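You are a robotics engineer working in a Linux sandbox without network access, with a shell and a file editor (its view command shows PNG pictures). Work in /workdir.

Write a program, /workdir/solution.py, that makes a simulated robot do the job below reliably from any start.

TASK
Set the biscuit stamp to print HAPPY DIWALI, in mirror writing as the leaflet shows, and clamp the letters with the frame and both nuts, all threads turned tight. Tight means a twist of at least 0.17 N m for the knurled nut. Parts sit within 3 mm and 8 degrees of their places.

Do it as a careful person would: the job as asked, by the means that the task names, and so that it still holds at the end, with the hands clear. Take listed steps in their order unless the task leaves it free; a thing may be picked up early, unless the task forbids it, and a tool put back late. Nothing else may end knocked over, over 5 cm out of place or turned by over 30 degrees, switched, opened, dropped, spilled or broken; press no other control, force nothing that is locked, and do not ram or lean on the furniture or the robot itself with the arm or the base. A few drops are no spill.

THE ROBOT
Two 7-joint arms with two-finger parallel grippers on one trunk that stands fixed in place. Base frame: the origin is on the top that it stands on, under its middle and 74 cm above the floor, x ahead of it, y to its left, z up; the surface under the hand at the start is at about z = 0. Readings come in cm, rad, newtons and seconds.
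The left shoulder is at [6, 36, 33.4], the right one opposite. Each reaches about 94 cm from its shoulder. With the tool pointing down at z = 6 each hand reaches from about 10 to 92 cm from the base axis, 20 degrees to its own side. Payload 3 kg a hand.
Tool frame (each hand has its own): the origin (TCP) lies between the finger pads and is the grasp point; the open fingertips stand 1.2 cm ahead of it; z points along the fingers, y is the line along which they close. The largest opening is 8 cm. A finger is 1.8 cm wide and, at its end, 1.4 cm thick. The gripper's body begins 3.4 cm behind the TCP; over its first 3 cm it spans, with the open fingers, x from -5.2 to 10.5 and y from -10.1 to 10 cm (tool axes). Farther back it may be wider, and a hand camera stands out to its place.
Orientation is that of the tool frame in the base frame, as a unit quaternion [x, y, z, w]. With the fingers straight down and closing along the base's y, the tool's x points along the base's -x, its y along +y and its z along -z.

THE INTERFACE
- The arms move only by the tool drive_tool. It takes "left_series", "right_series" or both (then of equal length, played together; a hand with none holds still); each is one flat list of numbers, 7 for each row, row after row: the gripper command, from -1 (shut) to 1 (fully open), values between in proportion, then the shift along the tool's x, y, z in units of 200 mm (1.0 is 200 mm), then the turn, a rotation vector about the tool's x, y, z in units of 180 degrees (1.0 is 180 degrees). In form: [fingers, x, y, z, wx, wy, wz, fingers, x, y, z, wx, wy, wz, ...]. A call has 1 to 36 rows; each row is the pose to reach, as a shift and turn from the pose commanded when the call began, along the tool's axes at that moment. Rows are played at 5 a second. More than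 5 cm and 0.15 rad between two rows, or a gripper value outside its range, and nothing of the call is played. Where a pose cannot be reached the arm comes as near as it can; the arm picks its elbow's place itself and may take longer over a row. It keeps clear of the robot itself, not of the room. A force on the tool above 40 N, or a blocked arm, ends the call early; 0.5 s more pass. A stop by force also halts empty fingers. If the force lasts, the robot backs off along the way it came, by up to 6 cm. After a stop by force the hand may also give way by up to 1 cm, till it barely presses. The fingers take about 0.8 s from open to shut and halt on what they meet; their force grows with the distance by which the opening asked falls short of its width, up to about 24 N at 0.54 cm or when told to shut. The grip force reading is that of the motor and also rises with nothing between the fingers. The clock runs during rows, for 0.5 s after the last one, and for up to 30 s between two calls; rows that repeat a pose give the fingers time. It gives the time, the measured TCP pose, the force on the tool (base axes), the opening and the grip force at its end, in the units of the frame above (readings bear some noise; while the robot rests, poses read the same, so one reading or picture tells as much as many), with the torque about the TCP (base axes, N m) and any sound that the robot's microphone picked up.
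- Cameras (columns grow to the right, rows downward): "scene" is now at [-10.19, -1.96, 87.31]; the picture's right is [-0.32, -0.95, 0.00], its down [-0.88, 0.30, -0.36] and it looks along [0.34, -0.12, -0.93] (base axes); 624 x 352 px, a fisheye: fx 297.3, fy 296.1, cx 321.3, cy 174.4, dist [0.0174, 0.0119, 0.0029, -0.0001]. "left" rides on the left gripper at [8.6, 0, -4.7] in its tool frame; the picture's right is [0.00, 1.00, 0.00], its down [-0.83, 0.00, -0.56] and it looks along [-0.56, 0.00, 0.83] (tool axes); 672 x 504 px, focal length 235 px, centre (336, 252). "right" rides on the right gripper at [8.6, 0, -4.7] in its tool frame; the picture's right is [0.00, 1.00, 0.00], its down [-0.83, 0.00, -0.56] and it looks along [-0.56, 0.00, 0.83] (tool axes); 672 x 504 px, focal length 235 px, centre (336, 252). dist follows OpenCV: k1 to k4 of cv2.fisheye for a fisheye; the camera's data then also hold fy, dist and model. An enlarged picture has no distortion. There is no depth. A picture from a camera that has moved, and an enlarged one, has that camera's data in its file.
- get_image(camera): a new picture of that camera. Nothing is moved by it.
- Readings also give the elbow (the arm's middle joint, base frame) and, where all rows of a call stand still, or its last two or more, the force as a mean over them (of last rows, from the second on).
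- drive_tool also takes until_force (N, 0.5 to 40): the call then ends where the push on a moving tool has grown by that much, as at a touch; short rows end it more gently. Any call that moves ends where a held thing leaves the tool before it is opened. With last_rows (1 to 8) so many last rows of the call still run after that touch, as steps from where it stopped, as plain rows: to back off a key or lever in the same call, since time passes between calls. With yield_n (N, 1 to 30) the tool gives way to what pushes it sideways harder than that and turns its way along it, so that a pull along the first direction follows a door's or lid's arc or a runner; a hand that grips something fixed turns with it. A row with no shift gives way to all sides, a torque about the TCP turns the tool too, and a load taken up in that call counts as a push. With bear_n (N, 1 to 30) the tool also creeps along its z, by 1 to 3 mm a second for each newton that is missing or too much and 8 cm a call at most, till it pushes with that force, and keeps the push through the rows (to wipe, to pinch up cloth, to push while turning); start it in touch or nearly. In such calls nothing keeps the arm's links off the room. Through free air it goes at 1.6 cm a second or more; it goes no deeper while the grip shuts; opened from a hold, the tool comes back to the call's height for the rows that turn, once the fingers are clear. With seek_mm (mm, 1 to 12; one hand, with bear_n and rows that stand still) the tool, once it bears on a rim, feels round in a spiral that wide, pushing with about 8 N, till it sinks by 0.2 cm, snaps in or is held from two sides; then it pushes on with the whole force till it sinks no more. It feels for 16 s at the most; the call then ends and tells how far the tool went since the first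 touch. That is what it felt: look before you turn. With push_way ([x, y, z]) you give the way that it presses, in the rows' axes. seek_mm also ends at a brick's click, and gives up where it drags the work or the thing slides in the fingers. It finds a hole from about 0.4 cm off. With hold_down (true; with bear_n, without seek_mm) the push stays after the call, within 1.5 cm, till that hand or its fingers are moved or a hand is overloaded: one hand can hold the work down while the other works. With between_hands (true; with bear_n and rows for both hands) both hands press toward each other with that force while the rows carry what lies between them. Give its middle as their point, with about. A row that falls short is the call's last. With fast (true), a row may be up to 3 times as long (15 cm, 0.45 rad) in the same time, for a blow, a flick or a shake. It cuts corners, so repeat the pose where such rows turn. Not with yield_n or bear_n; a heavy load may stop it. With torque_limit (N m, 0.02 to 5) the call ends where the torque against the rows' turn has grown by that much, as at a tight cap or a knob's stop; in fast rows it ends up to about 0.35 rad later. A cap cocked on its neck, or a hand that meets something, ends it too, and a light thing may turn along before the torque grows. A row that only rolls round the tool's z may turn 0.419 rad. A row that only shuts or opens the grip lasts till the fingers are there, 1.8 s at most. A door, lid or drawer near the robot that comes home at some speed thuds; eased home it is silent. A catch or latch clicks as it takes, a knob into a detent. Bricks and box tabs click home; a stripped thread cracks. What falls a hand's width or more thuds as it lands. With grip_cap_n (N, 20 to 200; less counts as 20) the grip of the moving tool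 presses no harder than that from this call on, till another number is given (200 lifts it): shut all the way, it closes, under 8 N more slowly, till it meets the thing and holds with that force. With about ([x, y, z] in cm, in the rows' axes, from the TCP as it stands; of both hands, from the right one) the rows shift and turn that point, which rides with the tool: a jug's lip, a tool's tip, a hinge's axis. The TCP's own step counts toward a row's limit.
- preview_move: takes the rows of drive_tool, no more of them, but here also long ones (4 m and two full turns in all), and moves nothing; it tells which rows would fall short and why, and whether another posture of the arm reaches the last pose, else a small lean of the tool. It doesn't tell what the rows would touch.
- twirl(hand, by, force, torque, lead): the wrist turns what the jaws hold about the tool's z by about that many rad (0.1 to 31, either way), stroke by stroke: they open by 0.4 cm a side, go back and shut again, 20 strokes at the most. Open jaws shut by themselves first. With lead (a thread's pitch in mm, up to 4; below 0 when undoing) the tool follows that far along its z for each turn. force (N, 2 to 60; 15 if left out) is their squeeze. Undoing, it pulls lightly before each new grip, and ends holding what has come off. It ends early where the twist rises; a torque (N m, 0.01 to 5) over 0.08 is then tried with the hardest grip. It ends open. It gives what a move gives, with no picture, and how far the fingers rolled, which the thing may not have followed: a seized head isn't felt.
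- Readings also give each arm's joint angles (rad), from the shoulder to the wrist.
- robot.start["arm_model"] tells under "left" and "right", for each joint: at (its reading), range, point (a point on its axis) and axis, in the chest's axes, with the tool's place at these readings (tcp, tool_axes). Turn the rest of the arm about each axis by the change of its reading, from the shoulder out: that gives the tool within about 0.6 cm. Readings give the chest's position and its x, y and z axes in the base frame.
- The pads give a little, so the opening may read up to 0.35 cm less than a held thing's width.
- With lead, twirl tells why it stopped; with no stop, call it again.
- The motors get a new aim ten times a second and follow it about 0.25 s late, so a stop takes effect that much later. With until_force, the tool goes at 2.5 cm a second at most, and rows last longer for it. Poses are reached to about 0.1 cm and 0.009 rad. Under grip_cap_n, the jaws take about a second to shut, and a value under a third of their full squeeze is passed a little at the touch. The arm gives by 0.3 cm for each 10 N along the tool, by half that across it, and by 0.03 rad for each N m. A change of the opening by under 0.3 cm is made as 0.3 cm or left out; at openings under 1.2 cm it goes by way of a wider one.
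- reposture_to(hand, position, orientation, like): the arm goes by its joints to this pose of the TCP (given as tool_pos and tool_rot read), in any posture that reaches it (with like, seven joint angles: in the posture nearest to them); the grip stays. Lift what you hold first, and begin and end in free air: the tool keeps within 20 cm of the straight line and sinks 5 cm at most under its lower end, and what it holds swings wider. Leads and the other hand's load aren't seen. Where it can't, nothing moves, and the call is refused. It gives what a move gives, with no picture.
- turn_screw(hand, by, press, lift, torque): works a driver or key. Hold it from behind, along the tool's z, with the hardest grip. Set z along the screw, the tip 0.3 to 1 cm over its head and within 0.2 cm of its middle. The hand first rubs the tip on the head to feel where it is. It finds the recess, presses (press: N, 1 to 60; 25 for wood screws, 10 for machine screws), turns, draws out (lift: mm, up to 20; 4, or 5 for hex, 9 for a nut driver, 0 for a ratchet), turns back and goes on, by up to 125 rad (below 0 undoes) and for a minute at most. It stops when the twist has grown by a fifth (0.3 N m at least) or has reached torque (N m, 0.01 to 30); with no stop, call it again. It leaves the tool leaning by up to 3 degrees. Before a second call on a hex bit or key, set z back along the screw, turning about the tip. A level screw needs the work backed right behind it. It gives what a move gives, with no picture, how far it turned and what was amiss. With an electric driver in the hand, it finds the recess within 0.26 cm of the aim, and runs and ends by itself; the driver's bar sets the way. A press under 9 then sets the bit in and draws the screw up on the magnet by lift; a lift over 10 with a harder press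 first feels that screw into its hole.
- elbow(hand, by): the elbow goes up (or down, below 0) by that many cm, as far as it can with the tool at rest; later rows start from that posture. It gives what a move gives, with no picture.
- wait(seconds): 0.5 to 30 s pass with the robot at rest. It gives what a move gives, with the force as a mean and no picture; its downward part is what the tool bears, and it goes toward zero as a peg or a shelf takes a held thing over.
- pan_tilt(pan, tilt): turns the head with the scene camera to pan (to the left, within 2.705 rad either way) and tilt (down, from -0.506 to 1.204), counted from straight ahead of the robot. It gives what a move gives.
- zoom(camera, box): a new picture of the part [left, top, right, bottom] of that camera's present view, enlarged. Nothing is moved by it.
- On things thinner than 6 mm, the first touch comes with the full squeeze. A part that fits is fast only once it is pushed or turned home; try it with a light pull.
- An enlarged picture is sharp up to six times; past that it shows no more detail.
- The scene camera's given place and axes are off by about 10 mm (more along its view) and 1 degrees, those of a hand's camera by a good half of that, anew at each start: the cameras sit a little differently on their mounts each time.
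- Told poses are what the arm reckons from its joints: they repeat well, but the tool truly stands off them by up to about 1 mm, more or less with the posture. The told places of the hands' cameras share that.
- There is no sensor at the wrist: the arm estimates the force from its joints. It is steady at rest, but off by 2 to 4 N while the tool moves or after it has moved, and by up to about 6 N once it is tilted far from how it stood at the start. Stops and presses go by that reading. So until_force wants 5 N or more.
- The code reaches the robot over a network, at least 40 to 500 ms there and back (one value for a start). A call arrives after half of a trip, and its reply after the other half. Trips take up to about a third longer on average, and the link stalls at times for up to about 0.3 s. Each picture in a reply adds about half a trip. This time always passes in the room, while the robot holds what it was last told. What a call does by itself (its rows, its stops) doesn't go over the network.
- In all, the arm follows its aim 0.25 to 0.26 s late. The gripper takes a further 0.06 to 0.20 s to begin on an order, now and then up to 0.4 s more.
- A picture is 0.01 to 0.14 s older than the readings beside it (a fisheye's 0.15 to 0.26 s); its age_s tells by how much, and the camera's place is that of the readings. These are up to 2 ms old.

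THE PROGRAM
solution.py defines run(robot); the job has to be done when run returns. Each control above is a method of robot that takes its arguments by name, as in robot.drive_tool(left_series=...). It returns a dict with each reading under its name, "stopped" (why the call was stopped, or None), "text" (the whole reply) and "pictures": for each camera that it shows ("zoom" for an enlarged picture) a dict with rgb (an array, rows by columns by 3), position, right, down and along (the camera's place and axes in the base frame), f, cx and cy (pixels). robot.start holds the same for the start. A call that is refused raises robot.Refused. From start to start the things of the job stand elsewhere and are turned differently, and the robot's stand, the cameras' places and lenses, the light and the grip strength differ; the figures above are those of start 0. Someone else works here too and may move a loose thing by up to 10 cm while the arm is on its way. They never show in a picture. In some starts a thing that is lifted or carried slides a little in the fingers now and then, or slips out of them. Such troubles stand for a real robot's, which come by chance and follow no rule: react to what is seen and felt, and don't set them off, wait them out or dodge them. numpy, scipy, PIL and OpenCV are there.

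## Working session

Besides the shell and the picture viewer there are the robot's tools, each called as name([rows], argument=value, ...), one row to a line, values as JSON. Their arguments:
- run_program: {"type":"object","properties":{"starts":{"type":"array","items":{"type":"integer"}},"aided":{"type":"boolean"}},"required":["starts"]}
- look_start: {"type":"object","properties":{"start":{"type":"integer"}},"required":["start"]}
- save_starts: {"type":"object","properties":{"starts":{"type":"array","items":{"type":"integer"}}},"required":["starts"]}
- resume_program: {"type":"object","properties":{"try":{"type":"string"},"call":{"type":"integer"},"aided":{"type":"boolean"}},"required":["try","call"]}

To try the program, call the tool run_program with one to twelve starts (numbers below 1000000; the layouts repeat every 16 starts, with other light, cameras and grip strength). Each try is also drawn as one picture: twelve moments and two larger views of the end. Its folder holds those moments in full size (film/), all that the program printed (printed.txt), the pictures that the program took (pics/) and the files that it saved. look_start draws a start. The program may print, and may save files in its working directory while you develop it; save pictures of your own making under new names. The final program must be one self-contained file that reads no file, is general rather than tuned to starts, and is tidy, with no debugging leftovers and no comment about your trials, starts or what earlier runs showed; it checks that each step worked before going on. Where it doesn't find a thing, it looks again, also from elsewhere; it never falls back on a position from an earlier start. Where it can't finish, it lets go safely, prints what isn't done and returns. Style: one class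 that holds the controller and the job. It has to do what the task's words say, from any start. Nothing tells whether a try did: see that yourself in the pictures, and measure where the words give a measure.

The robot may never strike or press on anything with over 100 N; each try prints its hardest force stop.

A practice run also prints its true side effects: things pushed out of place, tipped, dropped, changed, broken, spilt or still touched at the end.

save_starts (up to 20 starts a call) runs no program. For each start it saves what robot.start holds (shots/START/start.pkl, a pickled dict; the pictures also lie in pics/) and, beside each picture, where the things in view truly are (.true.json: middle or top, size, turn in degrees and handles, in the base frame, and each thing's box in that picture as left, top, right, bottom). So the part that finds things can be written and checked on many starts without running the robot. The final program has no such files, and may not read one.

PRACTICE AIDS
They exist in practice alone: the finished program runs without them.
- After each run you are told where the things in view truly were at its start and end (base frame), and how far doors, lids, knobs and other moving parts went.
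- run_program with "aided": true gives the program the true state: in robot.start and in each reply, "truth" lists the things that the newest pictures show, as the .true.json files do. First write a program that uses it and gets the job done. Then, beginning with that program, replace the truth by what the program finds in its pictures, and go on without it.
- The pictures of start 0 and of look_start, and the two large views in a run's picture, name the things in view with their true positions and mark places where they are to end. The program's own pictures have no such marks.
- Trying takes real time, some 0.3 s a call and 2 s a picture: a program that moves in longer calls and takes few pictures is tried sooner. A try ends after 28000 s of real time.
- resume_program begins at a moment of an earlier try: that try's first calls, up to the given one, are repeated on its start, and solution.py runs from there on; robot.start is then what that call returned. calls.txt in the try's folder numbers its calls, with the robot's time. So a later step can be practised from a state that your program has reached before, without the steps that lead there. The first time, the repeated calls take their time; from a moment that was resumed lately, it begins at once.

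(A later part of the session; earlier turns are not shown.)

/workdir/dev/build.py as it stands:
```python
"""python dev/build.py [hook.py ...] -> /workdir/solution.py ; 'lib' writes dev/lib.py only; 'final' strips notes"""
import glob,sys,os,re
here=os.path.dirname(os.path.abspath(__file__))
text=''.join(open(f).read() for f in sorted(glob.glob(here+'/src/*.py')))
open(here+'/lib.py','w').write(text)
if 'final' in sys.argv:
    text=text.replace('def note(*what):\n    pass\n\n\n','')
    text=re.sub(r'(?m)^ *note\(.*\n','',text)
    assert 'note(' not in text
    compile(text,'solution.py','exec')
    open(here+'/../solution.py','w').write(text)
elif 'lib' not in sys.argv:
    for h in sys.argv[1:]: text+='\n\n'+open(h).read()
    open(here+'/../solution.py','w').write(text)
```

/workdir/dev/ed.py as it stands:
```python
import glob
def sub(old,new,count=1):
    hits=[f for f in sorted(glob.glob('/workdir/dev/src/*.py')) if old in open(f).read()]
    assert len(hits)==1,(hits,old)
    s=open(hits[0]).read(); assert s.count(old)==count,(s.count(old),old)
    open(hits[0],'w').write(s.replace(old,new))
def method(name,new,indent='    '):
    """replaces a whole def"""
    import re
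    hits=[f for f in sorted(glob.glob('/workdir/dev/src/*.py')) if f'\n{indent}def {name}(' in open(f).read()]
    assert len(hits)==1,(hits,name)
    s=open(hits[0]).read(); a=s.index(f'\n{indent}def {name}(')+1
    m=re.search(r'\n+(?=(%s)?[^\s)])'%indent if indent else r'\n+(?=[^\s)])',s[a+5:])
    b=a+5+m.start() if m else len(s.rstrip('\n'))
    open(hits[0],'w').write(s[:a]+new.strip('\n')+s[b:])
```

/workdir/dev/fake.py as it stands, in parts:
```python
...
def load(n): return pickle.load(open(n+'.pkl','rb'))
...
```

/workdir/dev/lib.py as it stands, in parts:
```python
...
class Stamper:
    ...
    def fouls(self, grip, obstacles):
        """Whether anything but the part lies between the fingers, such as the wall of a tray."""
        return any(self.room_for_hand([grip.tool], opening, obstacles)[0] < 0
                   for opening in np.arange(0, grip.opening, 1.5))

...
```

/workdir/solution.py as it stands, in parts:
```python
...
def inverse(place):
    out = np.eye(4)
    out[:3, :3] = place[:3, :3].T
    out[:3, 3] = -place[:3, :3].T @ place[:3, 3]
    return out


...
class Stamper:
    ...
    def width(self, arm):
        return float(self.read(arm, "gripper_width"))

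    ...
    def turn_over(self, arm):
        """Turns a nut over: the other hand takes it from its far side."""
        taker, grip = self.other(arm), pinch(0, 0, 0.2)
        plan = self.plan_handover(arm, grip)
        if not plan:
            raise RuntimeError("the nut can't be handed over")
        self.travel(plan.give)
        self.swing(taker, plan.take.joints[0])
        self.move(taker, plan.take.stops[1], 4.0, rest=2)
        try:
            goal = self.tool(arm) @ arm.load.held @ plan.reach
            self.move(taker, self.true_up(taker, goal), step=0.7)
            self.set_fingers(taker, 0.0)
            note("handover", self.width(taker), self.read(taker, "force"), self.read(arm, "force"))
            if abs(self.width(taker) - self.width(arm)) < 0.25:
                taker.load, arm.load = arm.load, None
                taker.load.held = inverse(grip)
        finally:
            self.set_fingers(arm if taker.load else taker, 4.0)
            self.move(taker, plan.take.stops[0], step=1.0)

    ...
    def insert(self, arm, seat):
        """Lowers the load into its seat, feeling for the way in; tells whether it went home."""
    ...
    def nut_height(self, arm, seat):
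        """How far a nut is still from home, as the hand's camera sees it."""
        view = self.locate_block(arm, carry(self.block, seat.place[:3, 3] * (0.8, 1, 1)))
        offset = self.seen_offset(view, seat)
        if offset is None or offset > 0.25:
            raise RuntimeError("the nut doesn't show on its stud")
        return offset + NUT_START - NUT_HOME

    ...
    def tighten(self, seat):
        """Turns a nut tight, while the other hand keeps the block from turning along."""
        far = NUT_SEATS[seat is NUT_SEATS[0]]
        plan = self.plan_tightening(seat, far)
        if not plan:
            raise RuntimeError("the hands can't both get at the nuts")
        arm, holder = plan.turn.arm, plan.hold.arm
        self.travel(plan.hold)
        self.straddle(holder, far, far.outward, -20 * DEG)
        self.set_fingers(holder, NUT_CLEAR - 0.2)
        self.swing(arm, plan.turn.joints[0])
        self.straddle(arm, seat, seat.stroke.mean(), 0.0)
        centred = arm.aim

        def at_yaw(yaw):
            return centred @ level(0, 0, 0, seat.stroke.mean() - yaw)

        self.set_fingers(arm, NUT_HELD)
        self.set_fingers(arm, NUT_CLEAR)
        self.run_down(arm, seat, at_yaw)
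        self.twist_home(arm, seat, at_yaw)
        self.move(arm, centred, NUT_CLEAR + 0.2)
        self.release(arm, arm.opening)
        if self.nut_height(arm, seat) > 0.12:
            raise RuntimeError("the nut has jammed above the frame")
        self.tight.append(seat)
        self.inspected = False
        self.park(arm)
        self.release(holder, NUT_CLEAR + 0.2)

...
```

```bash
cd /workdir; cut -c1-220 runs/043_start4/log.txt | head -24
```

```text
[164 228s] plan None
[168 242s] stop 0.54 [ 0.5  0.9 -0.4] stopped in row 11 (right hand): the force on the tool change
[169 244s] stop 0.54 [-0.1  0.8 -0.5] stopped in row 4 (right hand): the force on the tool changed
[170 245s] drag right [ 52.31 -19.43   2.28] [ 56.1  -19.43   2.13] [ 0.32  0.48  0.02  2.38 -0.03  0.28 -1.2 ] [ 26.7  -28.99  57.6 ] [  1.07 -54.07  74.43  60.  ] -90.16202399221869
[171 246s] [ 52.6  -19.45   2.29] [-1.   1.   5.2] [ 26.8  -28.99  57.5 ] None
[172 246s] [ 52.82 -19.39   2.29] [-2.   0.4  5.4] [ 26.89 -28.98  57.5 ] None
[173 247s] [ 53.1  -19.46   2.27] [-2.1  2.1  4. ] [ 27.11 -28.98  57.4 ] None
[174 248s] [ 53.39 -19.41   2.29] [-2.6  1.5  5.7] [ 27.2  -29.    57.28] None
[175 249s] [ 53.75 -19.45   2.27] [-1.4  2.1  5.5] [ 27.31 -29.11  57.21] None
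[176 250s] [ 54.02 -19.45   2.28] [-2.3  0.6  6.1] [ 27.39 -29.01  57.1 ] None
[177 251s] [ 54.32 -19.43   2.3 ] [-0.5  1.1  3.9] [ 27.51 -29.09  56.99] None
[178 252s] [ 54.54 -19.45   2.28] [-2.3  0.8  7.4] [ 27.6 -29.1  56.9] None
[179 252s] [ 54.9  -19.42   2.28] [-1.1  1.   5.9] [ 27.81 -29.09  56.82] None
[180 253s] [ 55.18 -19.41   2.29] [-2.7  1.2  6.9] [ 27.91 -29.1   56.7 ] None
[181 254s] [ 55.41 -19.45   2.27] [-1.6  2.3  6.7] [ 28.   -29.11  56.6 ] None
[182 255s] [ 55.77 -19.42   2.26] [-1.5  1.8  6.4] [ 28.1  -29.1   56.41] None
[183 256s] [ 56.02 -19.48   2.28] [-0.5  1.1  4.1] [ 28.2  -29.1   56.37] None
[189 261s] tray [-0.03 -0.  ] 0.89
[189 261s] look right nut[ 54.91 -19.38   0.52]0 q0.81 err[0.01 0.02 0.02]
[189 261s] plan right nut[ 54.91 -19.38   0.52]0 q0.81 cost0.5 pitch0 yaw-100 open3.5 direct at hand
[193 268s] grip 2.35 2.49 41.1 [ 0.02 -0.01  0.02] [-1.2  1.4 -0.1]
[194 270s] END cpu5 pics2
```

```bash
cd /workdir; python dev/build.py dev/hook.py; cp -r dev/src /tmp/src_044
```

```text
(no output)
```

run_program(starts=[44,46,47,48,49,51,52,53,54,55,56,59], aided=true)

```text
start 44: the program ran to its end; ended at 984 s after 561 calls; force stops 0; side effects: none; picture: runs/044_start44/film.png
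truly, at the start (base frame, cm): stamp block middle [37.9, -2.1, 1.9], turned -90.0 degrees; letter h tile middle [38.8, 22.9, 1.6], turned -90.0 degrees; letter a tile middle [55.3, 27.2, 1.2], turned 115.0 degrees; letter p tile middle [46.7, 18.4, 1.6], turned 24.0 degrees; letter p tile middle [16.4, 4.1, 1.2], turned -4.0 degrees; letter d tile middle [33.4, 31.9, 1.2], turned 146.0 degrees; letter i tile middle [60.9, 20.7, 1.2], turned -97.0 degrees; letter w tile middle [43.8, -14.8, 1.2], turned 124.0 degrees; letter a tile middle [38.8, 17.7, 1.6], turned -90.0 degrees; letter l tile middle [59.3, -30.6, 1.2], turned 16.0 degrees; teal frame middle [23.5, -22.0, 1.6], turned 110.0 degrees; knurled nut middle [23.5, 3.8, 0.5], turned -61.0 degrees; stamp leaflet middle [62.0, -5.8, 13.3], turned -88.0 degrees; letter e tile middle [45.0, 22.9, 1.6], turned -90.0 degrees; letter tray middle [38.8, 17.7, 0.7], turned -90.0 degrees; napkin middle [31.5, 44.3, 2.0], its own corners [[32.4, 45.7, 0.1], [21.8, 38.7, 0.3], [21.5, 48.3, 0.8], [31.9, 41.8, 5.4]], 19% lying open
truly, at the end (base frame, cm): stamp block middle [38.1, -2.3, 1.9], turned -96.0 degrees; letter h tile middle [39.9, -6.1, 3.0], turned -96.0 degrees; letter a tile middle [36.0, -1.2, 3.0], turned -95.0 degrees; letter p tile middle [40.3, -2.6, 3.0], turned -97.0 degrees; letter p tile middle [40.5, -0.8, 3.0], turned -96.0 degrees; letter y tile middle [40.7, 0.9, 3.0], turned -96.0 degrees; letter d tile middle [35.5, -6.5, 3.0], turned -96.0 degrees; letter i tile middle [35.7, -4.7, 3.0], turned 84.0 degrees; letter w tile middle [35.8, -3.0, 3.0], turned -96.0 degrees; letter a tile middle [40.1, -4.3, 3.0], turned -96.0 degrees; letter l tile middle [36.2, 0.5, 3.0], turned -96.0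 degrees; letter i tile middle [36.4, 2.3, 3.0], turned -96.0 degrees; teal frame middle [38.1, -2.3, 3.1], turned 84.0 degrees; knurled nut middle [37.3, -9.5, 3.3], turned -171.0 degrees; knurled nut middle [38.9, 4.8, 3.3], turned 133.0 degrees
While tightening a nut: the nut has jammed above the frame.
The stamp is set and clamped.

start 46: the program ran to its end; ended at 951 s after 523 calls; force stops 0; side effects: none; picture: runs/044_start46/film.png
truly, at the start (base frame, cm): stamp block middle [31.8, -4.8, 1.9], turned -90.0 degrees; letter a tile middle [27.0, 30.5, 1.2], turned -106.0 degrees; letter p tile middle [44.0, -2.0, 1.2], turned 141.0 degrees; letter d tile middle [14.9, 4.9, 1.2], turned 69.0 degrees; letter l tile middle [25.0, -28.5, 1.6], turned 160.0 degrees; letter i tile middle [15.6, 29.4, 1.2], turned 172.0 degrees; teal frame middle [41.2, -40.1, 2.0], turned 178.0 degrees; stamp leaflet middle [57.2, -6.3, 13.3], turned -91.0 degrees; letter e tile middle [40.3, 23.0, 1.6], turned -90.0 degrees; letter tray middle [34.1, 17.8, 0.7], turned -90.0 degrees; frame tray middle [33.8, -28.8, 0.8], turned -90.0 degrees
truly, at the end (base frame, cm): stamp block middle [31.8, -4.8, 1.9], turned -91.0 degrees; letter h tile middle [33.9, -8.3, 3.0], turned -91.0 degrees; letter a tile middle [29.6, -3.9, 3.0], turned -91.0 degrees; letter p tile middle [34.0, -3.1, 3.0], turned -91.0 degrees; letter p tile middle [34.0, -4.8, 3.0], turned -91.0 degrees; letter y tile middle [34.0, -1.3, 3.0], turned -91.0 degrees; letter d tile middle [29.5, -9.1, 3.0], turned -91.0 degrees; letter i tile middle [29.5, -7.4, 3.0], turned 89.0 degrees; letter w tile middle [29.5, -5.6, 3.0], turned -91.0 degrees; letter a tile middle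 [33.9, -6.6, 3.0], turned -91.0 degrees; letter l tile middle [29.6, -2.1, 3.0], turned -91.0 degrees; letter i tile middle [29.6, -0.4, 3.0], turned 89.0 degrees; teal frame middle [31.7, -4.8, 3.1], turned -91.0 degrees; knurled nut middle [31.9, 2.4, 3.3], turned 167.0 degrees; knurled nut middle [31.6, -12.0, 3.3], turned 92.0 degrees
The stamp is set and clamped.

start 47: the program ran to its end; ended at 964 s after 564 calls; force stops 0; side effects: none; picture: runs/044_start47/film.png
truly, at the start (base frame, cm): stamp block middle [37.4, 6.7, 1.9], turned -92.0 degrees; letter h tile middle [38.5, 33.8, 1.6], turned -90.0 degrees; letter p tile middle [14.9, 10.4, 1.2], turned -103.0 degrees; letter p tile middle [26.7, 8.1, 1.2], turned -160.0 degrees; letter d tile middle [20.1, 2.1, 1.2], turned -24.0 degrees; letter i tile middle [54.6, 36.3, 1.2], turned 50.0 degrees; letter w tile middle [16.3, -2.3, 1.2], turned -10.0 degrees; letter a tile middle [38.5, 28.6, 1.6], turned -90.0 degrees; letter i tile middle [47.7, 12.5, 1.2], turned 150.0 degrees; teal frame middle [51.7, -24.0, 1.9], turned -174.0 degrees; knurled nut middle [28.0, -3.8, 0.5], turned 24.0 degrees; knurled nut middle [38.4, -10.2, 0.9], turned 74.0 degrees; stamp leaflet middle [60.8, 5.2, 13.3], turned -90.0 degrees; letter e tile middle [44.7, 33.8, 1.6], turned -90.0 degrees; letter tray middle [38.5, 28.6, 0.7], turned -90.0 degrees; frame tray middle [38.8, -18.8, 0.8], turned -90.0 degrees
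truly, at the end (base frame, cm): stamp block middle [37.5, 6.3, 1.9], turned -95.0 degrees; letter h tile middle [39.4, 2.6, 3.0], turned -95.0 degrees; letter a tile middle [35.4, 7.3, 3.0], turned -94.0 degrees; letter p tile middle [39.9, 7.9, 3.0], turned -95.0 degrees; letter p tile middle [39.7, 6.1, 3.0], turned -95.0 degrees; letter y tile middle [40.0, 9.6, 3.0], turned -95.0 degrees; letter d tile middle [34.9, 2.1, 3.0], turned -95.0 degrees; letter i tile middle [35.1, 3.8, 3.0], turned -95.0 degrees; letter w tile middle [35.2, 5.6, 3.0], turned -95.0 degrees; letter a tile middle [39.6, 4.3, 3.0], turned -95.0 degrees; letter l tile middle [35.5, 9.1, 3.0], turned -95.0 degrees; letter i tile middle [35.7, 10.8, 3.0], turned 85.0 degrees; teal frame middle [37.5, 6.4, 3.1], turned -95.0 degrees; knurled nut middle [38.2, 13.5, 3.3], turned 70.0 degrees; knurled nut middle [36.9, -0.9, 3.3], turned -111.0 degrees
While placing the nut: the nut slipped out of the right hand.
The stamp is set and clamped.

start 48: the program ran to its end; ended at 901 s after 510 calls; force stops 0; side effects: none; picture: runs/044_start48/film.png
truly, at the start (base frame, cm): stamp block middle [38.3, -1.8, 1.9], turned -90.0 degrees; letter h tile middle [37.4, 29.3, 1.6], turned -90.0 degrees; letter a tile middle [49.2, 2.1, 1.2], turned -8.0 degrees; letter y tile middle [36.0, -21.6, 1.6], turned -90.0 degrees; letter d tile middle [26.2, -4.2, 1.2], turned 49.0 degrees; letter i tile middle [47.0, 28.2, 1.6], turned 136.0 degrees; letter w tile middle [23.0, -15.3, 1.2], turned 172.0 degrees; letter a tile middle [37.4, 24.1, 1.6], turned -90.0 degrees; letter l tile middle [25.0, -38.0, 1.2], turned -32.0 degrees; letter i tile middle [48.3, 7.8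, 1.2], turned 30.0 degrees; teal frame middle [23.9, -27.5, 1.7], turned -1.0 degrees; knurled nut middle [44.1, -29.2, 0.9], turned -140.0 degrees; knurled nut middle [35.0, -30.1, 0.9], turned -152.0 degrees; stamp leaflet middle [62.1, -1.2, 13.3], turned -89.0 degrees; letter e tile middle [43.6, 29.3, 1.6], turned -90.0 degrees; letter tray middle [37.4, 24.1, 0.7], turned -90.0 degrees
truly, at the end (base frame, cm): stamp block middle [38.4, -1.6, 1.9], turned -93.0 degrees; letter h tile middle [40.4, -5.2, 3.0], turned -92.0 degrees; letter a tile middle [36.2, -0.6, 3.0], turned -92.0 degrees; letter p tile middle [40.6, -1.7, 3.0], turned -93.0 degrees; letter p tile middle [40.7, 0.1, 3.0], turned -93.0 degrees; letter y tile middle [40.8, 1.8, 3.0], turned -93.0 degrees; letter d tile middle [35.9, -5.9, 3.0], turned -92.0 degrees; letter i tile middle [36.1, -4.1, 3.0], turned -92.0 degrees; letter w tile middle [36.2, -2.4, 3.0], turned -92.0 degrees; letter a tile middle [40.5, -3.5, 3.0], turned -93.0 degrees; letter l tile middle [36.3, 1.2, 3.0], turned -93.0 degrees; letter i tile middle [36.4, 2.9, 3.0], turned -92.0 degrees; teal frame middle [38.3, -1.7, 3.1], turned -92.0 degrees; knurled nut middle [38.0, -8.8, 3.3], turned 40.0 degrees; knurled nut middle [38.7, 5.6, 3.3], turned 156.0 degrees
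The stamp is set and clamped.

start 49: the program ran to its end; ended at 840 s after 485 calls; force stops 0; side effects: none; picture: runs/044_start49/film.png
truly, at the start (base frame, cm): stamp block middle [36.0, -6.3, 1.9], turned -91.0 degrees; letter h tile middle [38.5, 23.5, 1.6], turned -90.0 degrees; letter a tile middle [53.9, 24.8, 1.2], turned 178.0 degrees; letter p tile middle [13.6, 7.7, 1.2], turned -137.0 degrees; letter d tile middle [20.5, 3.2, 1.2], turned 6.0 degrees; letter i tile middle [45.7, 3.9, 1.2], turned 48.0 degrees; letter w tile middle [48.0, -1.4, 1.2], turned 162.0 degrees; letter a tile middle [38.5, 18.3, 1.6], turned -90.0 degrees; letter i tile middle [40.6, 13.8, 1.6], turned 158.0 degrees; teal frame middle [24.8, -36.7, 1.7], turned 70.0 degrees; knurled nut middle [36.1, -34.9, 0.9], turned 95.0 degrees; knurled nut middle [23.6, -18.6, 0.5], turned -8.0 degrees; letter e tile middle [44.7, 23.4, 1.6], turned -90.0 degrees; stamp leaflet middle [61.9, -4.9, 13.3], turned -88.0 degrees; frame tray middle [38.8, -28.8, 0.8], turned -90.0 degrees; letter tray middle [38.5, 18.3, 0.7], turned -90.0 degrees
truly, at the end (base frame, cm): stamp block middle [36.1, -6.4, 1.9], turned -94.0 degrees; letter h tile middle [38.0, -10.1, 3.0], turned -94.0 degrees; letter a tile middle [34.0, -5.4, 3.0], turned -94.0 degrees; letter p tile middle [38.4, -4.8, 3.0], turned -94.0 degrees; letter p tile middle [38.3, -6.6, 3.0], turned -94.0 degrees; letter y tile middle [38.5, -3.1, 3.0], turned -94.0 degrees; letter d tile middle [33.6, -10.6, 3.0], turned -94.0 degrees; letter i tile middle [34.2, -1.9, 3.0], turned -94.0 degrees; letter w tile middle [33.8, -7.1, 3.0], turned -94.0 degrees; letter a tile middle [38.2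, -8.3, 3.0], turned -94.0 degrees; letter l tile middle [34.1, -3.6, 3.0], turned -94.0 degrees; letter i tile middle [33.7, -8.9, 3.0], turned 86.0 degrees; teal frame middle [36.1, -6.4, 3.1], turned 85.0 degrees; knurled nut middle [36.6, 0.8, 3.3], turned 92.0 degrees; knurled nut middle [35.6, -13.6, 3.3], turned -24.0 degrees
While placing the frame: no free way for the left arm.
The stamp is set and clamped.

start 51: the program ran to its end; ended at 937 s after 488 calls; force stops 0; side effects: none; picture: runs/044_start51/film.png
truly, at the start (base frame, cm): stamp block middle [36.8, -4.8, 1.9], turned -90.0 degrees; letter h tile middle [38.8, 22.9, 1.6], turned -90.0 degrees; letter a tile middle [45.5, 31.3, 1.2], turned 132.0 degrees; letter p tile middle [20.6, 6.3, 1.2], turned -53.0 degrees; letter d tile middle [48.8, -14.6, 1.2], turned 36.0 degrees; letter i tile middle [46.3, 2.3, 1.2], turned -127.0 degrees; letter w tile middle [41.3, -37.7, 1.6], turned -5.0 degrees; letter a tile middle [38.8, 17.7, 1.6], turned -90.0 degrees; teal frame middle [24.7, -19.6, 1.5], turned 90.0 degrees; knurled nut middle [48.7, -34.2, 0.9], turned -122.0 degrees; stamp leaflet middle [61.8, -6.6, 13.3], turned -90.0 degrees; frame tray middle [38.8, -28.8, 0.8], turned -90.0 degrees; letter e tile middle [45.0, 22.9, 1.6], turned -90.0 degrees; letter tray middle [38.8, 17.7, 0.7], turned -90.0 degrees
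truly, at the end (base frame, cm): stamp block middle [36.9, -4.7, 1.9], turned -93.0 degrees; letter h tile middle [39.0, -8.3, 3.0], turned -93.0 degrees; letter a tile middle [34.8, -3.7, 3.0], turned -93.0 degrees; letter p tile middle [39.2, -3.0, 3.0], turned -93.0 degrees; letter p tile middle [39.2, -4.8, 3.0], turned -93.0 degrees; letter y tile middle [39.3, -1.3, 3.0], turned -93.0 degrees; letter d tile middle [34.5, -9.0, 3.0], turned -92.0 degrees; letter i tile middle [35.0, -0.2, 3.0], turned 87.0 degrees; letter w tile middle [34.7, -5.5, 3.0], turned -92.0 degrees; letter a tile middle [39.1, -6.6, 3.0], turned -93.0 degrees; letter l tile middle [34.9, -1.9, 3.0], turned -93.0 degrees; letter i tile middle [34.6, -7.3, 3.0], turned 87.0 degrees; teal frame middle [36.9, -4.7, 3.1], turned 87.0 degrees; knurled nut middle [36.5, -11.9, 3.3], turned -134.0 degrees; knurled nut middle [37.3, 2.5, 3.3], turned 66.0 degrees
The stamp is set and clamped.

start 52: the program ran to its end; ended at 972 s after 524 calls; force stops 0; side effects: none; picture: runs/044_start52/film.png
truly, at the start (base frame, cm): stamp block middle [35.7, 6.3, 1.9], turned -83.0 degrees; letter h tile middle [38.8, 32.9, 1.6], turned -90.0 degrees; letter p tile middle [45.7, 41.6, 1.2], turned 119.0 degrees; letter y tile middle [36.0, -16.6, 1.6], turned -90.0 degrees; letter d tile middle [48.7, 13.8, 1.2], turned 115.0 degrees; letter w tile middle [20.5, -19.5, 1.2], turned -160.0 degrees; letter a tile middle [38.8, 27.7, 1.6], turned -90.0 degrees; letter l tile middle [48.1, 8.6, 1.2], turned -96.0 degrees; teal frame middle [52.1, -25.4, 1.9], turned 160.0 degrees; knurled nut middle [51.7, -19.4, 0.5], turned 98.0 degrees; knurled nut middle [46.9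, -1.2, 0.5], turned -61.0 degrees; stamp leaflet middle [62.5, 7.2, 13.3], turned -91.0 degrees; letter e tile middle [45.0, 32.9, 1.6], turned -90.0 degrees; letter tray middle [38.8, 27.7, 0.7], turned -90.0 degrees; frame tray middle [38.8, -18.8, 0.8], turned -90.0 degrees; letter t tile middle [36.0, -21.0, 1.6], turned -90.0 degrees
truly, at the end (base frame, cm): stamp block middle [35.5, 6.3, 1.9], turned -84.0 degrees; letter h tile middle [38.0, 2.9, 3.0], turned -84.0 degrees; letter a tile middle [37.9, 4.7, 3.0], turned -84.0 degrees; letter p tile middle [37.7, 6.5, 3.0], turned -84.0 degrees; letter p tile middle [37.5, 8.2, 3.0], turned -84.0 degrees; letter y tile middle [37.4, 10.0, 3.0], turned -84.0 degrees; letter d tile middle [33.8, 1.6, 3.0], turned -84.0 degrees; letter i tile middle [32.9, 10.4, 3.0], turned 96.0 degrees; letter w tile middle [33.4, 5.1, 3.0], turned -84.0 degrees; letter a tile middle [33.3, 6.9, 3.0], turned -84.0 degrees; letter l tile middle [33.0, 8.6, 3.0], turned -84.0 degrees; letter i tile middle [33.6, 3.4, 3.0], turned -84.0 degrees; teal frame middle [35.5, 6.2, 3.1], turned -84.0 degrees; knurled nut middle [34.8, 13.4, 3.3], turned 167.0 degrees; knurled nut middle [36.3, -0.9, 3.3], turned 68.0 degrees
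The stamp is set and clamped.

start 53: the program ran to its end; ended at 999 s after 587 calls; force stops 0; side effects: none; picture: runs/044_start53/film.png
truly, at the start (base frame, cm): stamp block middle [38.5, -0.6, 1.9], turned -87.0 degrees; letter h tile middle [38.6, 26.0, 1.6], turned -93.0 degrees; letter p tile middle [41.7, 39.5, 1.2], turned -9.0 degrees; letter p tile middle [28.8, 24.9, 1.6], turned -20.0 degrees; letter y tile middle [36.0, -21.6, 1.6], turned -90.0 degrees; letter d tile middle [48.7, 5.2, 1.2], turned -34.0 degrees; letter i tile middle [23.7, 15.5, 1.2], turned -146.0 degrees; letter w tile middle [26.5, -5.6, 1.2], turned -34.0 degrees; letter a tile middle [38.3, 20.8, 1.6], turned -93.0 degrees; letter l tile middle [46.2, -43.1, 1.2], turned 40.0 degrees; teal frame middle [26.9, -36.7, 1.8], turned 86.0 degrees; knurled nut middle [43.0, -16.3, 0.9], turned -36.0 degrees; knurled nut middle [18.1, -15.0, 0.5], turned 70.0 degrees; letter e tile middle [44.8, 25.6, 1.6], turned -93.0 degrees; stamp leaflet middle [62.4, -0.5, 13.3], turned -92.0 degrees; frame tray middle [38.8, -23.8, 0.8], turned -90.0 degrees
truly, at the end (base frame, cm): stamp block middle [38.5, -0.3, 1.9], turned -87.0 degrees; letter h tile middle [40.9, -3.7, 3.0], turned -87.0 degrees; letter a tile middle [36.2, 0.4, 3.0], turned -87.0 degrees; letter p tile middle [40.7, -0.2, 3.0], turned -87.0 degrees; letter p tile middle [40.6, 1.6, 3.0], turned -87.0 degrees; letter y tile middle [40.5, 3.3, 3.0], turned -87.0 degrees; letter d tile middle [36.5, -4.9, 3.0], turned -87.0 degrees; letter i tile middle [36.4, -3.1, 3.0], turned 93.0 degrees; letter w tile middle [36.3, -1.3, 3.0], turned -87.0 degrees; letter a tile middle [40.8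, -1.9, 3.0], turned -87.0 degrees; letter l tile middle [36.1, 2.2, 3.0], turned -86.0 degrees; letter i tile middle [36.1, 4.0, 3.0], turned 93.0 degrees; teal frame middle [38.4, -0.3, 3.1], turned 93.0 degrees; knurled nut middle [38.8, -7.5, 3.3], turned 13.0 degrees; knurled nut middle [38.1, 6.9, 3.3], turned 124.0 degrees
While placing the nut: the nut slipped out of the left hand.
While placing the nut: the nut slid over its thread and has been turned over.
The stamp is set and clamped.

start 54: the program ran to its end; ended at 1283 s after 676 calls; force stops 0; side effects: none; picture: runs/044_start54/film.png
truly, at the start (base frame, cm): stamp block middle [36.8, 5.2, 1.9], turned -90.0 degrees; letter h tile middle [40.0, 34.1, 1.6], turned -89.0 degrees; letter p tile middle [45.6, 12.2, 1.2], turned 60.0 degrees; letter y tile middle [36.0, -16.6, 1.6], turned -90.0 degrees; letter w tile middle [18.1, -6.0, 1.2], turned -143.0 degrees; letter a tile middle [40.1, 28.9, 1.6], turned -89.0 degrees; letter l tile middle [25.0, -0.5, 1.2], turned 148.0 degrees; teal frame middle [32.6, -33.5, 1.7], turned -70.0 degrees; knurled nut middle [27.1, 4.7, 0.5], turned -19.0 degrees; knurled nut middle [47.8, -13.7, 0.9], turned -145.0 degrees; stamp leaflet middle [63.3, 4.2, 13.3], turned -91.0 degrees; letter e tile middle [46.2, 34.2, 1.6], turned -89.0 degrees; letter tray middle [40.1, 28.9, 0.7], turned -89.0 degrees; frame tray middle [38.8, -18.8, 0.8], turned -90.0 degrees; napkin middle [31.5, 54.3, 2.0], its own corners [[32.4, 55.7, 0.1], [21.8, 48.7, 0.3], [21.5, 58.3, 0.8], [31.9, 51.8, 5.4]], 19% lying open; letter t tile middle [36.0, -21.0, 1.6], turned -90.0 degrees
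truly, at the end (base frame, cm): stamp block middle [36.9, 5.4, 1.9], turned -93.0 degrees; letter h tile middle [38.9, 1.7, 3.0], turned -93.0 degrees; letter a tile middle [34.7, 6.3, 3.0], turned -93.0 degrees; letter p tile middle [39.1, 7.0, 3.0], turned -93.0 degrees; letter p tile middle [39.1, 5.2, 3.0], turned -93.0 degrees; letter y tile middle [39.3, 8.8, 3.0], turned -93.0 degrees; letter d tile middle [34.4, 1.1, 3.0], turned -93.0 degrees; letter i tile middle [34.5, 2.8, 3.0], turned -93.0 degrees; letter w tile middle [34.6, 4.6, 3.0], turned -93.0 degrees; letter a tile middle [39.0, 3.5, 3.0], turned -93.0 degrees; letter l tile middle [34.8, 8.1, 3.0], turned -93.0 degrees; letter i tile middle [34.9, 9.8, 3.0], turned 87.0 degrees; teal frame middle [36.8, 5.4, 3.1], turned -93.0 degrees; knurled nut middle [36.5, -1.8, 3.3], turned 66.0 degrees; knurled nut middle [37.3, 12.6, 3.3], turned -29.0 degrees
While placing the H tile: the H tile slipped out of the left hand.
The stamp is set and clamped.

start 55: the program ran to its end; ended at 899 s after 528 calls; force stops 0; side effects: none; picture: runs/044_start55/film.png
truly, at the start (base frame, cm): stamp block middle [33.7, 5.7, 1.9], turned -81.0 degrees; letter h tile middle [33.8, 32.9, 1.6], turned -90.0 degrees; letter a tile middle [22.9, 13.2, 1.2], turned 153.0 degrees; letter p tile middle [53.8, 29.7, 1.2], turned -81.0 degrees; letter p tile middle [30.8, 45.1, 1.2], turned 24.0 degrees; letter i tile middle [28.2, 39.0, 1.2], turned 123.0 degrees; letter w tile middle [7.0, -6.9, 1.2], turned 142.0 degrees; letter a tile middle [33.8, 27.7, 1.6], turned -90.0 degrees; teal frame middle [39.8, -18.8, 2.3], turned -90.0 degrees; knurled nut middle [17.4, 10.0, 0.5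], turned 43.0 degrees; knurled nut middle [47.4, -32.3, 0.5], turned -14.0 degrees; stamp leaflet middle [57.1, 3.6, 13.3], turned -87.0 degrees; letter e tile middle [40.0, 32.9, 1.6], turned -90.0 degrees; letter tray middle [33.8, 27.7, 0.7], turned -90.0 degrees; frame tray middle [33.8, -18.8, 0.8], turned -90.0 degrees; napkin middle [26.5, 54.3, 2.0], its own corners [[27.4, 55.7, 0.1], [16.8, 48.7, 0.3], [16.5, 58.3, 0.8], [26.9, 51.8, 5.4]], 19% lying open
truly, at the end (base frame, cm): stamp block middle [33.7, 5.9, 1.9], turned -83.0 degrees; letter h tile middle [36.3, 2.6, 3.0], turned -83.0 degrees; letter a tile middle [31.4, 6.4, 3.0], turned -83.0 degrees; letter p tile middle [35.9, 6.1, 3.0], turned -83.0 degrees; letter p tile middle [35.7, 7.9, 3.0], turned -83.0 degrees; letter y tile middle [35.5, 9.6, 3.0], turned -83.0 degrees; letter d tile middle [32.1, 1.2, 3.0], turned -83.0 degrees; letter i tile middle [31.0, 9.9, 3.0], turned 97.0 degrees; letter w tile middle [31.6, 4.7, 3.0], turned -83.0 degrees; letter a tile middle [36.1, 4.4, 3.0], turned -83.0 degrees; letter l tile middle [31.2, 8.2, 3.0], turned -83.0 degrees; letter i tile middle [31.8, 2.9, 3.0], turned 97.0 degrees; teal frame middle [33.7, 5.9, 3.1], turned -83.0 degrees; knurled nut middle [34.5, -1.3, 3.3], turned -45.0 degrees; knurled nut middle [32.8, 13.0, 3.3], turned 50.0 degrees
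The stamp is set and clamped.

start 56: the program ran to its end; ended at 863 s after 498 calls; force stops 0; side effects: none; picture: runs/044_start56/film.png
truly, at the start (base frame, cm): stamp block middle [38.7, -3.0, 1.9], turned -96.0 degrees; letter h tile middle [38.2, 23.6, 1.6], turned -88.0 degrees; letter a tile middle [30.8, 16.5, 1.6], turned -100.0 degrees; letter p tile middle [27.1, -3.8, 1.2], turned 163.0 degrees; letter p tile middle [22.8, 11.5, 1.2], turned -5.0 degrees; letter d tile middle [57.7, 23.1, 1.2], turned -61.0 degrees; letter i tile middle [48.4, -9.5, 1.2], turned 83.0 degrees; letter w tile middle [30.7, -29.1, 1.6], turned -34.0 degrees; letter a tile middle [38.4, 18.4, 1.6], turned -88.0 degrees; letter l tile middle [41.7, -23.1, 1.6], turned 77.0 degrees; letter i tile middle [21.0, 2.4, 1.2], turned -8.0 degrees; teal frame middle [36.0, -44.2, 1.4], turned -169.0 degrees; knurled nut middle [43.3, -37.1, 0.9], turned -52.0 degrees; knurled nut middle [26.0, -13.0, 0.5], turned 92.0 degrees; letter e tile middle [44.4, 23.8, 1.6], turned -88.0 degrees; stamp leaflet middle [62.3, -5.1, 13.3], turned -89.0 degrees
truly, at the end (base frame, cm): stamp block middle [38.7, -2.8, 1.9], turned -97.0 degrees; letter h tile middle [40.5, -6.5, 3.0], turned -97.0 degrees; letter a tile middle [36.6, -1.6, 3.0], turned -96.0 degrees; letter p tile middle [40.9, -3.0, 3.0], turned -97.0 degrees; letter p tile middle [41.1, -1.3, 3.0], turned -97.0 degrees; letter y tile middle [41.3, 0.5, 3.0], turned -97.0 degrees; letter d tile middle [35.9, -6.9, 3.0], turned -97.0 degrees; letter i tile middle [37.1, 1.9, 3.0], turned 83.0 degrees; letter w tile middle [36.4, -3.4, 3.0], turned -97.0 degrees; letter a tile middle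 [40.7, -4.8, 3.0], turned -97.0 degrees; letter l tile middle [36.8, 0.1, 3.0], turned -96.0 degrees; letter i tile middle [36.2, -5.2, 3.0], turned -96.0 degrees; teal frame middle [38.6, -2.7, 3.1], turned -97.0 degrees; knurled nut middle [39.5, 4.4, 3.3], turned -95.0 degrees; knurled nut middle [37.8, -9.9, 3.3], turned 63.0 degrees
The stamp is set and clamped.

start 59: the program ran to its end; ended at 942 s after 545 calls; force stops 0; side effects: none; picture: runs/044_start59/film.png
truly, at the start (base frame, cm): stamp block middle [36.8, -4.8, 1.9], turned -90.0 degrees; letter a tile middle [46.9, 27.1, 1.6], turned -5.0 degrees; letter w tile middle [48.4, -10.9, 1.2], turned -112.0 degrees; letter l tile middle [23.6, -41.1, 1.2], turned 171.0 degrees; teal frame middle [48.5, -39.0, 2.1], turned -179.0 degrees; knurled nut middle [36.9, -38.0, 0.9], turned 117.0 degrees; stamp leaflet middle [62.5, -5.9, 13.3], turned -92.0 degrees; frame tray middle [38.8, -28.8, 0.8], turned -90.0 degrees; letter t tile middle [36.0, -31.0, 1.6], turned -90.0 degrees; letter tray middle [38.8, 17.7, 0.7], turned 0.0 degrees
truly, at the end (base frame, cm): stamp block middle [36.8, -5.0, 1.9], turned -93.0 degrees; letter h tile middle [38.7, -8.7, 3.0], turned 87.0 degrees; letter a tile middle [34.6, -4.0, 3.0], turned -93.0 degrees; letter p tile middle [39.1, -3.4, 3.0], turned -93.0 degrees; letter p tile middle [39.0, -5.1, 3.0], turned -93.0 degrees; letter y tile middle [39.2, -1.6, 3.0], turned -93.0 degrees; letter d tile middle [34.3, -9.3, 3.0], turned -94.0 degrees; letter i tile middle [34.9, -0.5, 3.0], turned 87.0 degrees; letter w tile middle [34.5, -5.7, 3.0], turned -93.0 degrees; letter a tile middle [38.8, -6.9, 3.0], turned -93.0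 degrees; letter l tile middle [34.7, -2.2, 3.0], turned -93.0 degrees; letter i tile middle [34.4, -7.5, 3.0], turned 87.0 degrees; teal frame middle [36.7, -5.0, 3.1], turned -93.0 degrees; knurled nut middle [36.3, -12.1, 3.3], turned -84.0 degrees; knurled nut middle [37.2, 2.2, 3.3], turned 81.0 degrees
While placing the I tile: the fingers didn't close well on the I tile.
The stamp is set and clamped.
```

```bash
cd /workdir; grep -B9 -A1 "jammed" runs/044_start44/log.txt | cut -c1-150; awk '/jammed/{p=1} p' runs/044_start44/log.txt | grep "seen nut\|stroke" | head -8 | cut -c1-140; echo; grep -B8 -A1 "no free way" runs/044_start49/log.txt | cut -c1-170;  awk '/no free way/{p=1} p' runs/044_start49/log.txt | grep "plan \|====" | head -7 | cut -c1-150; echo; grep -B5 "close well" runs/044_start59/log.txt | cut -c1-200; awk '/close well/{p=1} p' runs/044_start59/log.txt | grep "plan \|grip\|look" | head -7 | cut -c1-170
```

```text
[470 769s] block [-0.25  0.16 -0.  ] 0.05 q0.84 err[-0.15  0.08]0.4
[470 769s] seen nut [ 0.   -0.01  0.  ] 0.61
[475 775s] block [-0.01  0.07 -0.  ] -0.34 q1.00 err[-0.06  0.15]0.0
[475 775s] seen nut [-0.   -0.02  0.03] 0.61
[492 893s] block [ 0.16 -0.01 -0.01] -1.20 q1.00 err[-0.09  0.14]-0.2
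[492 893s] seen nut [ 0.   -0.01 -0.6 ] 0.57
[501 905s] stroke 0.06/0.08 0.28/0.26 0.29/0.44 after 0.11 
[506 910s] block [-0.03 -0.    0.  ] -0.19 q0.93 err[-0.12  0.14]-0.4
[506 910s] seen nut [ 0.01 -0.   -0.46] 0.57
[506 910s] !! While tightening a nut: the nut has jammed above the frame.
[506 910s] ===== sorting things out cpu20 pics107
[522 926s] seen nut [-0.01 -0.03 -0.58] 0.61
[522 926s] seen nut [ 0.01  0.01 -0.57] 0.56
[526 933s] seen nut [-0.01 -0.01 -0.57] 0.63
[532 942s] seen nut [ 0.01  0.01 -0.54] 0.67
[537 949s] seen nut [-0.01 -0.   -0.61] 0.65
[547 962s] stroke 0.20/0.18 0.16/0.13 0.26/0.32 0.34/0.44 after 0.07 
[552 968s] seen nut [ 0.02 -0.01 -0.52] 0.68
[560 981s] seen nut [-0.02 -0.02 -0.53] 0.58

[286 383s] seen D tile [-0.03  0.01 -0.15] 0.96
[286 383s] seen I tile [-0.06  0.04 -0.19] 0.96
[286 383s] seen W tile [-0.    0.03  0.09] 0.96
[286 383s] seen A tile [-0.05 -0.04  0.12] 0.95
[286 383s] seen L tile [-0.04 -0.    0.08] 0.98
[286 383s] seen I tile [ 0.    0.05 -0.  ] 0.98
[286 383s] ===== placing the frame cpu13 pics71
[286 383s] plan left frame[ 24.66 -36.65   1.19]69 tilt10 q0.93 cost4.8 pitch0 yaw-21 open4.1 direct 
[287 386s] !! While placing the frame: no free way for the left arm.
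[287 386s] ===== sorting things out cpu14 pics71
[287 386s] ===== sorting things out cpu14 pics71
[296 386s] ===== placing the frame cpu16 pics80
[296 386s] plan right frame[ 24.66 -36.66   1.2 ]69 tilt10 q0.94 cost6.0 pitch30 yaw159 open4.1 direct 
[300 396s] plan right frame[ 24.88 -36.7    1.33]70 tilt10 q0.87 cost4.5 pitch31 yaw161 open4.1 direct at hand
[318 420s] ===== placing the nut cpu17 pics84
[318 420s] plan left nut[ 23.44 -18.42   0.52]-1 q0.91 cost1.5 pitch-0 yaw109 open3.5 direct 
[322 429s] plan left nut[ 23.6  -18.81   0.52]3 q0.82 cost0.1 pitch-0 yaw93 open3.5 direct at hand

[308 422s] plan right I[21.44 24.07  1.22]180 q0.79 cost1.2 pitch-0 yaw-0 open2.9 direct 
[311 426s] tray [0. 0.] 0.0
[311 426s] look right I[21.41 24.08  1.22]-3 q0.92 err[-0.09 -0.02  0.02]-1
[311 426s] plan right I[21.41 24.08  1.22]-3 q0.92 cost-0.0 pitch-0 yaw-3 open2.9 direct at hand
[315 432s] grip 0.0 1.9 18.8 [0.05 0.07 0.  ] [-0.3 -1.   2. ]
[316 433s] !! While placing the I tile: the fingers didn't close well on the I tile.
[332 448s] plan right I[24.18 16.5   1.22]179 q0.85 cost0.8 pitch-0 yaw179 open2.9 direct 
[335 453s] look right I[24.26 16.54  1.22]-3 q0.90 err[-0.04  0.04  0.02]0
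[335 453s] plan right I[24.26 16.54  1.22]-3 q0.90 cost-0.3 pitch-0 yaw177 open2.9 direct at hand
[339 459s] grip 1.84 1.9 24.5 [0.02 0.06 0.06] [-1.1 -1.   0.7]
[355 482s] plan right frame[ 48.71 -39.39   1.92]0 q0.98 cost0.3 pitch-1 yaw90 open4.1 direct 
[359 487s] look right frame[ 48.49 -39.06   2.11]1 q0.94 err[-0.01 -0.06  0.01]-0
[359 487s] plan right frame[ 48.49 -39.06   2.11]1 q0.94 cost-0.8 pitch0 yaw91 open4.1 direct at hand
```

```bash
cd /workdir; python - <<'EOF'
import sys; sys.path.insert(0,'/workdir/dev')
from ed import *
sub('if self.nut_height(arm, seat) > 0.12:','if self.nut_height(arm, seat) > 0.2:')
sub('''            if abs(self.width(taker) - self.width(arm)) < 0.25:
                taker.load, arm.load = arm.load, None
                taker.load.held = inverse(grip)
''','''            if abs(self.width(taker) - self.width(arm)) > 0.25:
                raise RuntimeError(f"the {taker.name} hand didn't get hold of the nut")
            taker.load, arm.load = arm.load, None
            taker.load.held = inverse(grip)
''')
EOF
python dev/build.py final; awk 'length>100{print FILENAME": "FNR}' solution.py; wc -l solution.py; python -m pyflakes solution.py 2>&1 | head; grep -n "note\|print(\|open(" solution.py; cp solution.py dev/final_045.py; cp -r dev/src /tmp/src_045
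```

```text
1982 solution.py
python3.13: No module named pyflakes
1276:        """Tells whether the view shows the block, and notes its place."""
1963:            print(f"While {name}: {trouble}.")
1978:        print("Not done: " + ", ".join(left) + "." if left else "The stamp is set and clamped.")
```

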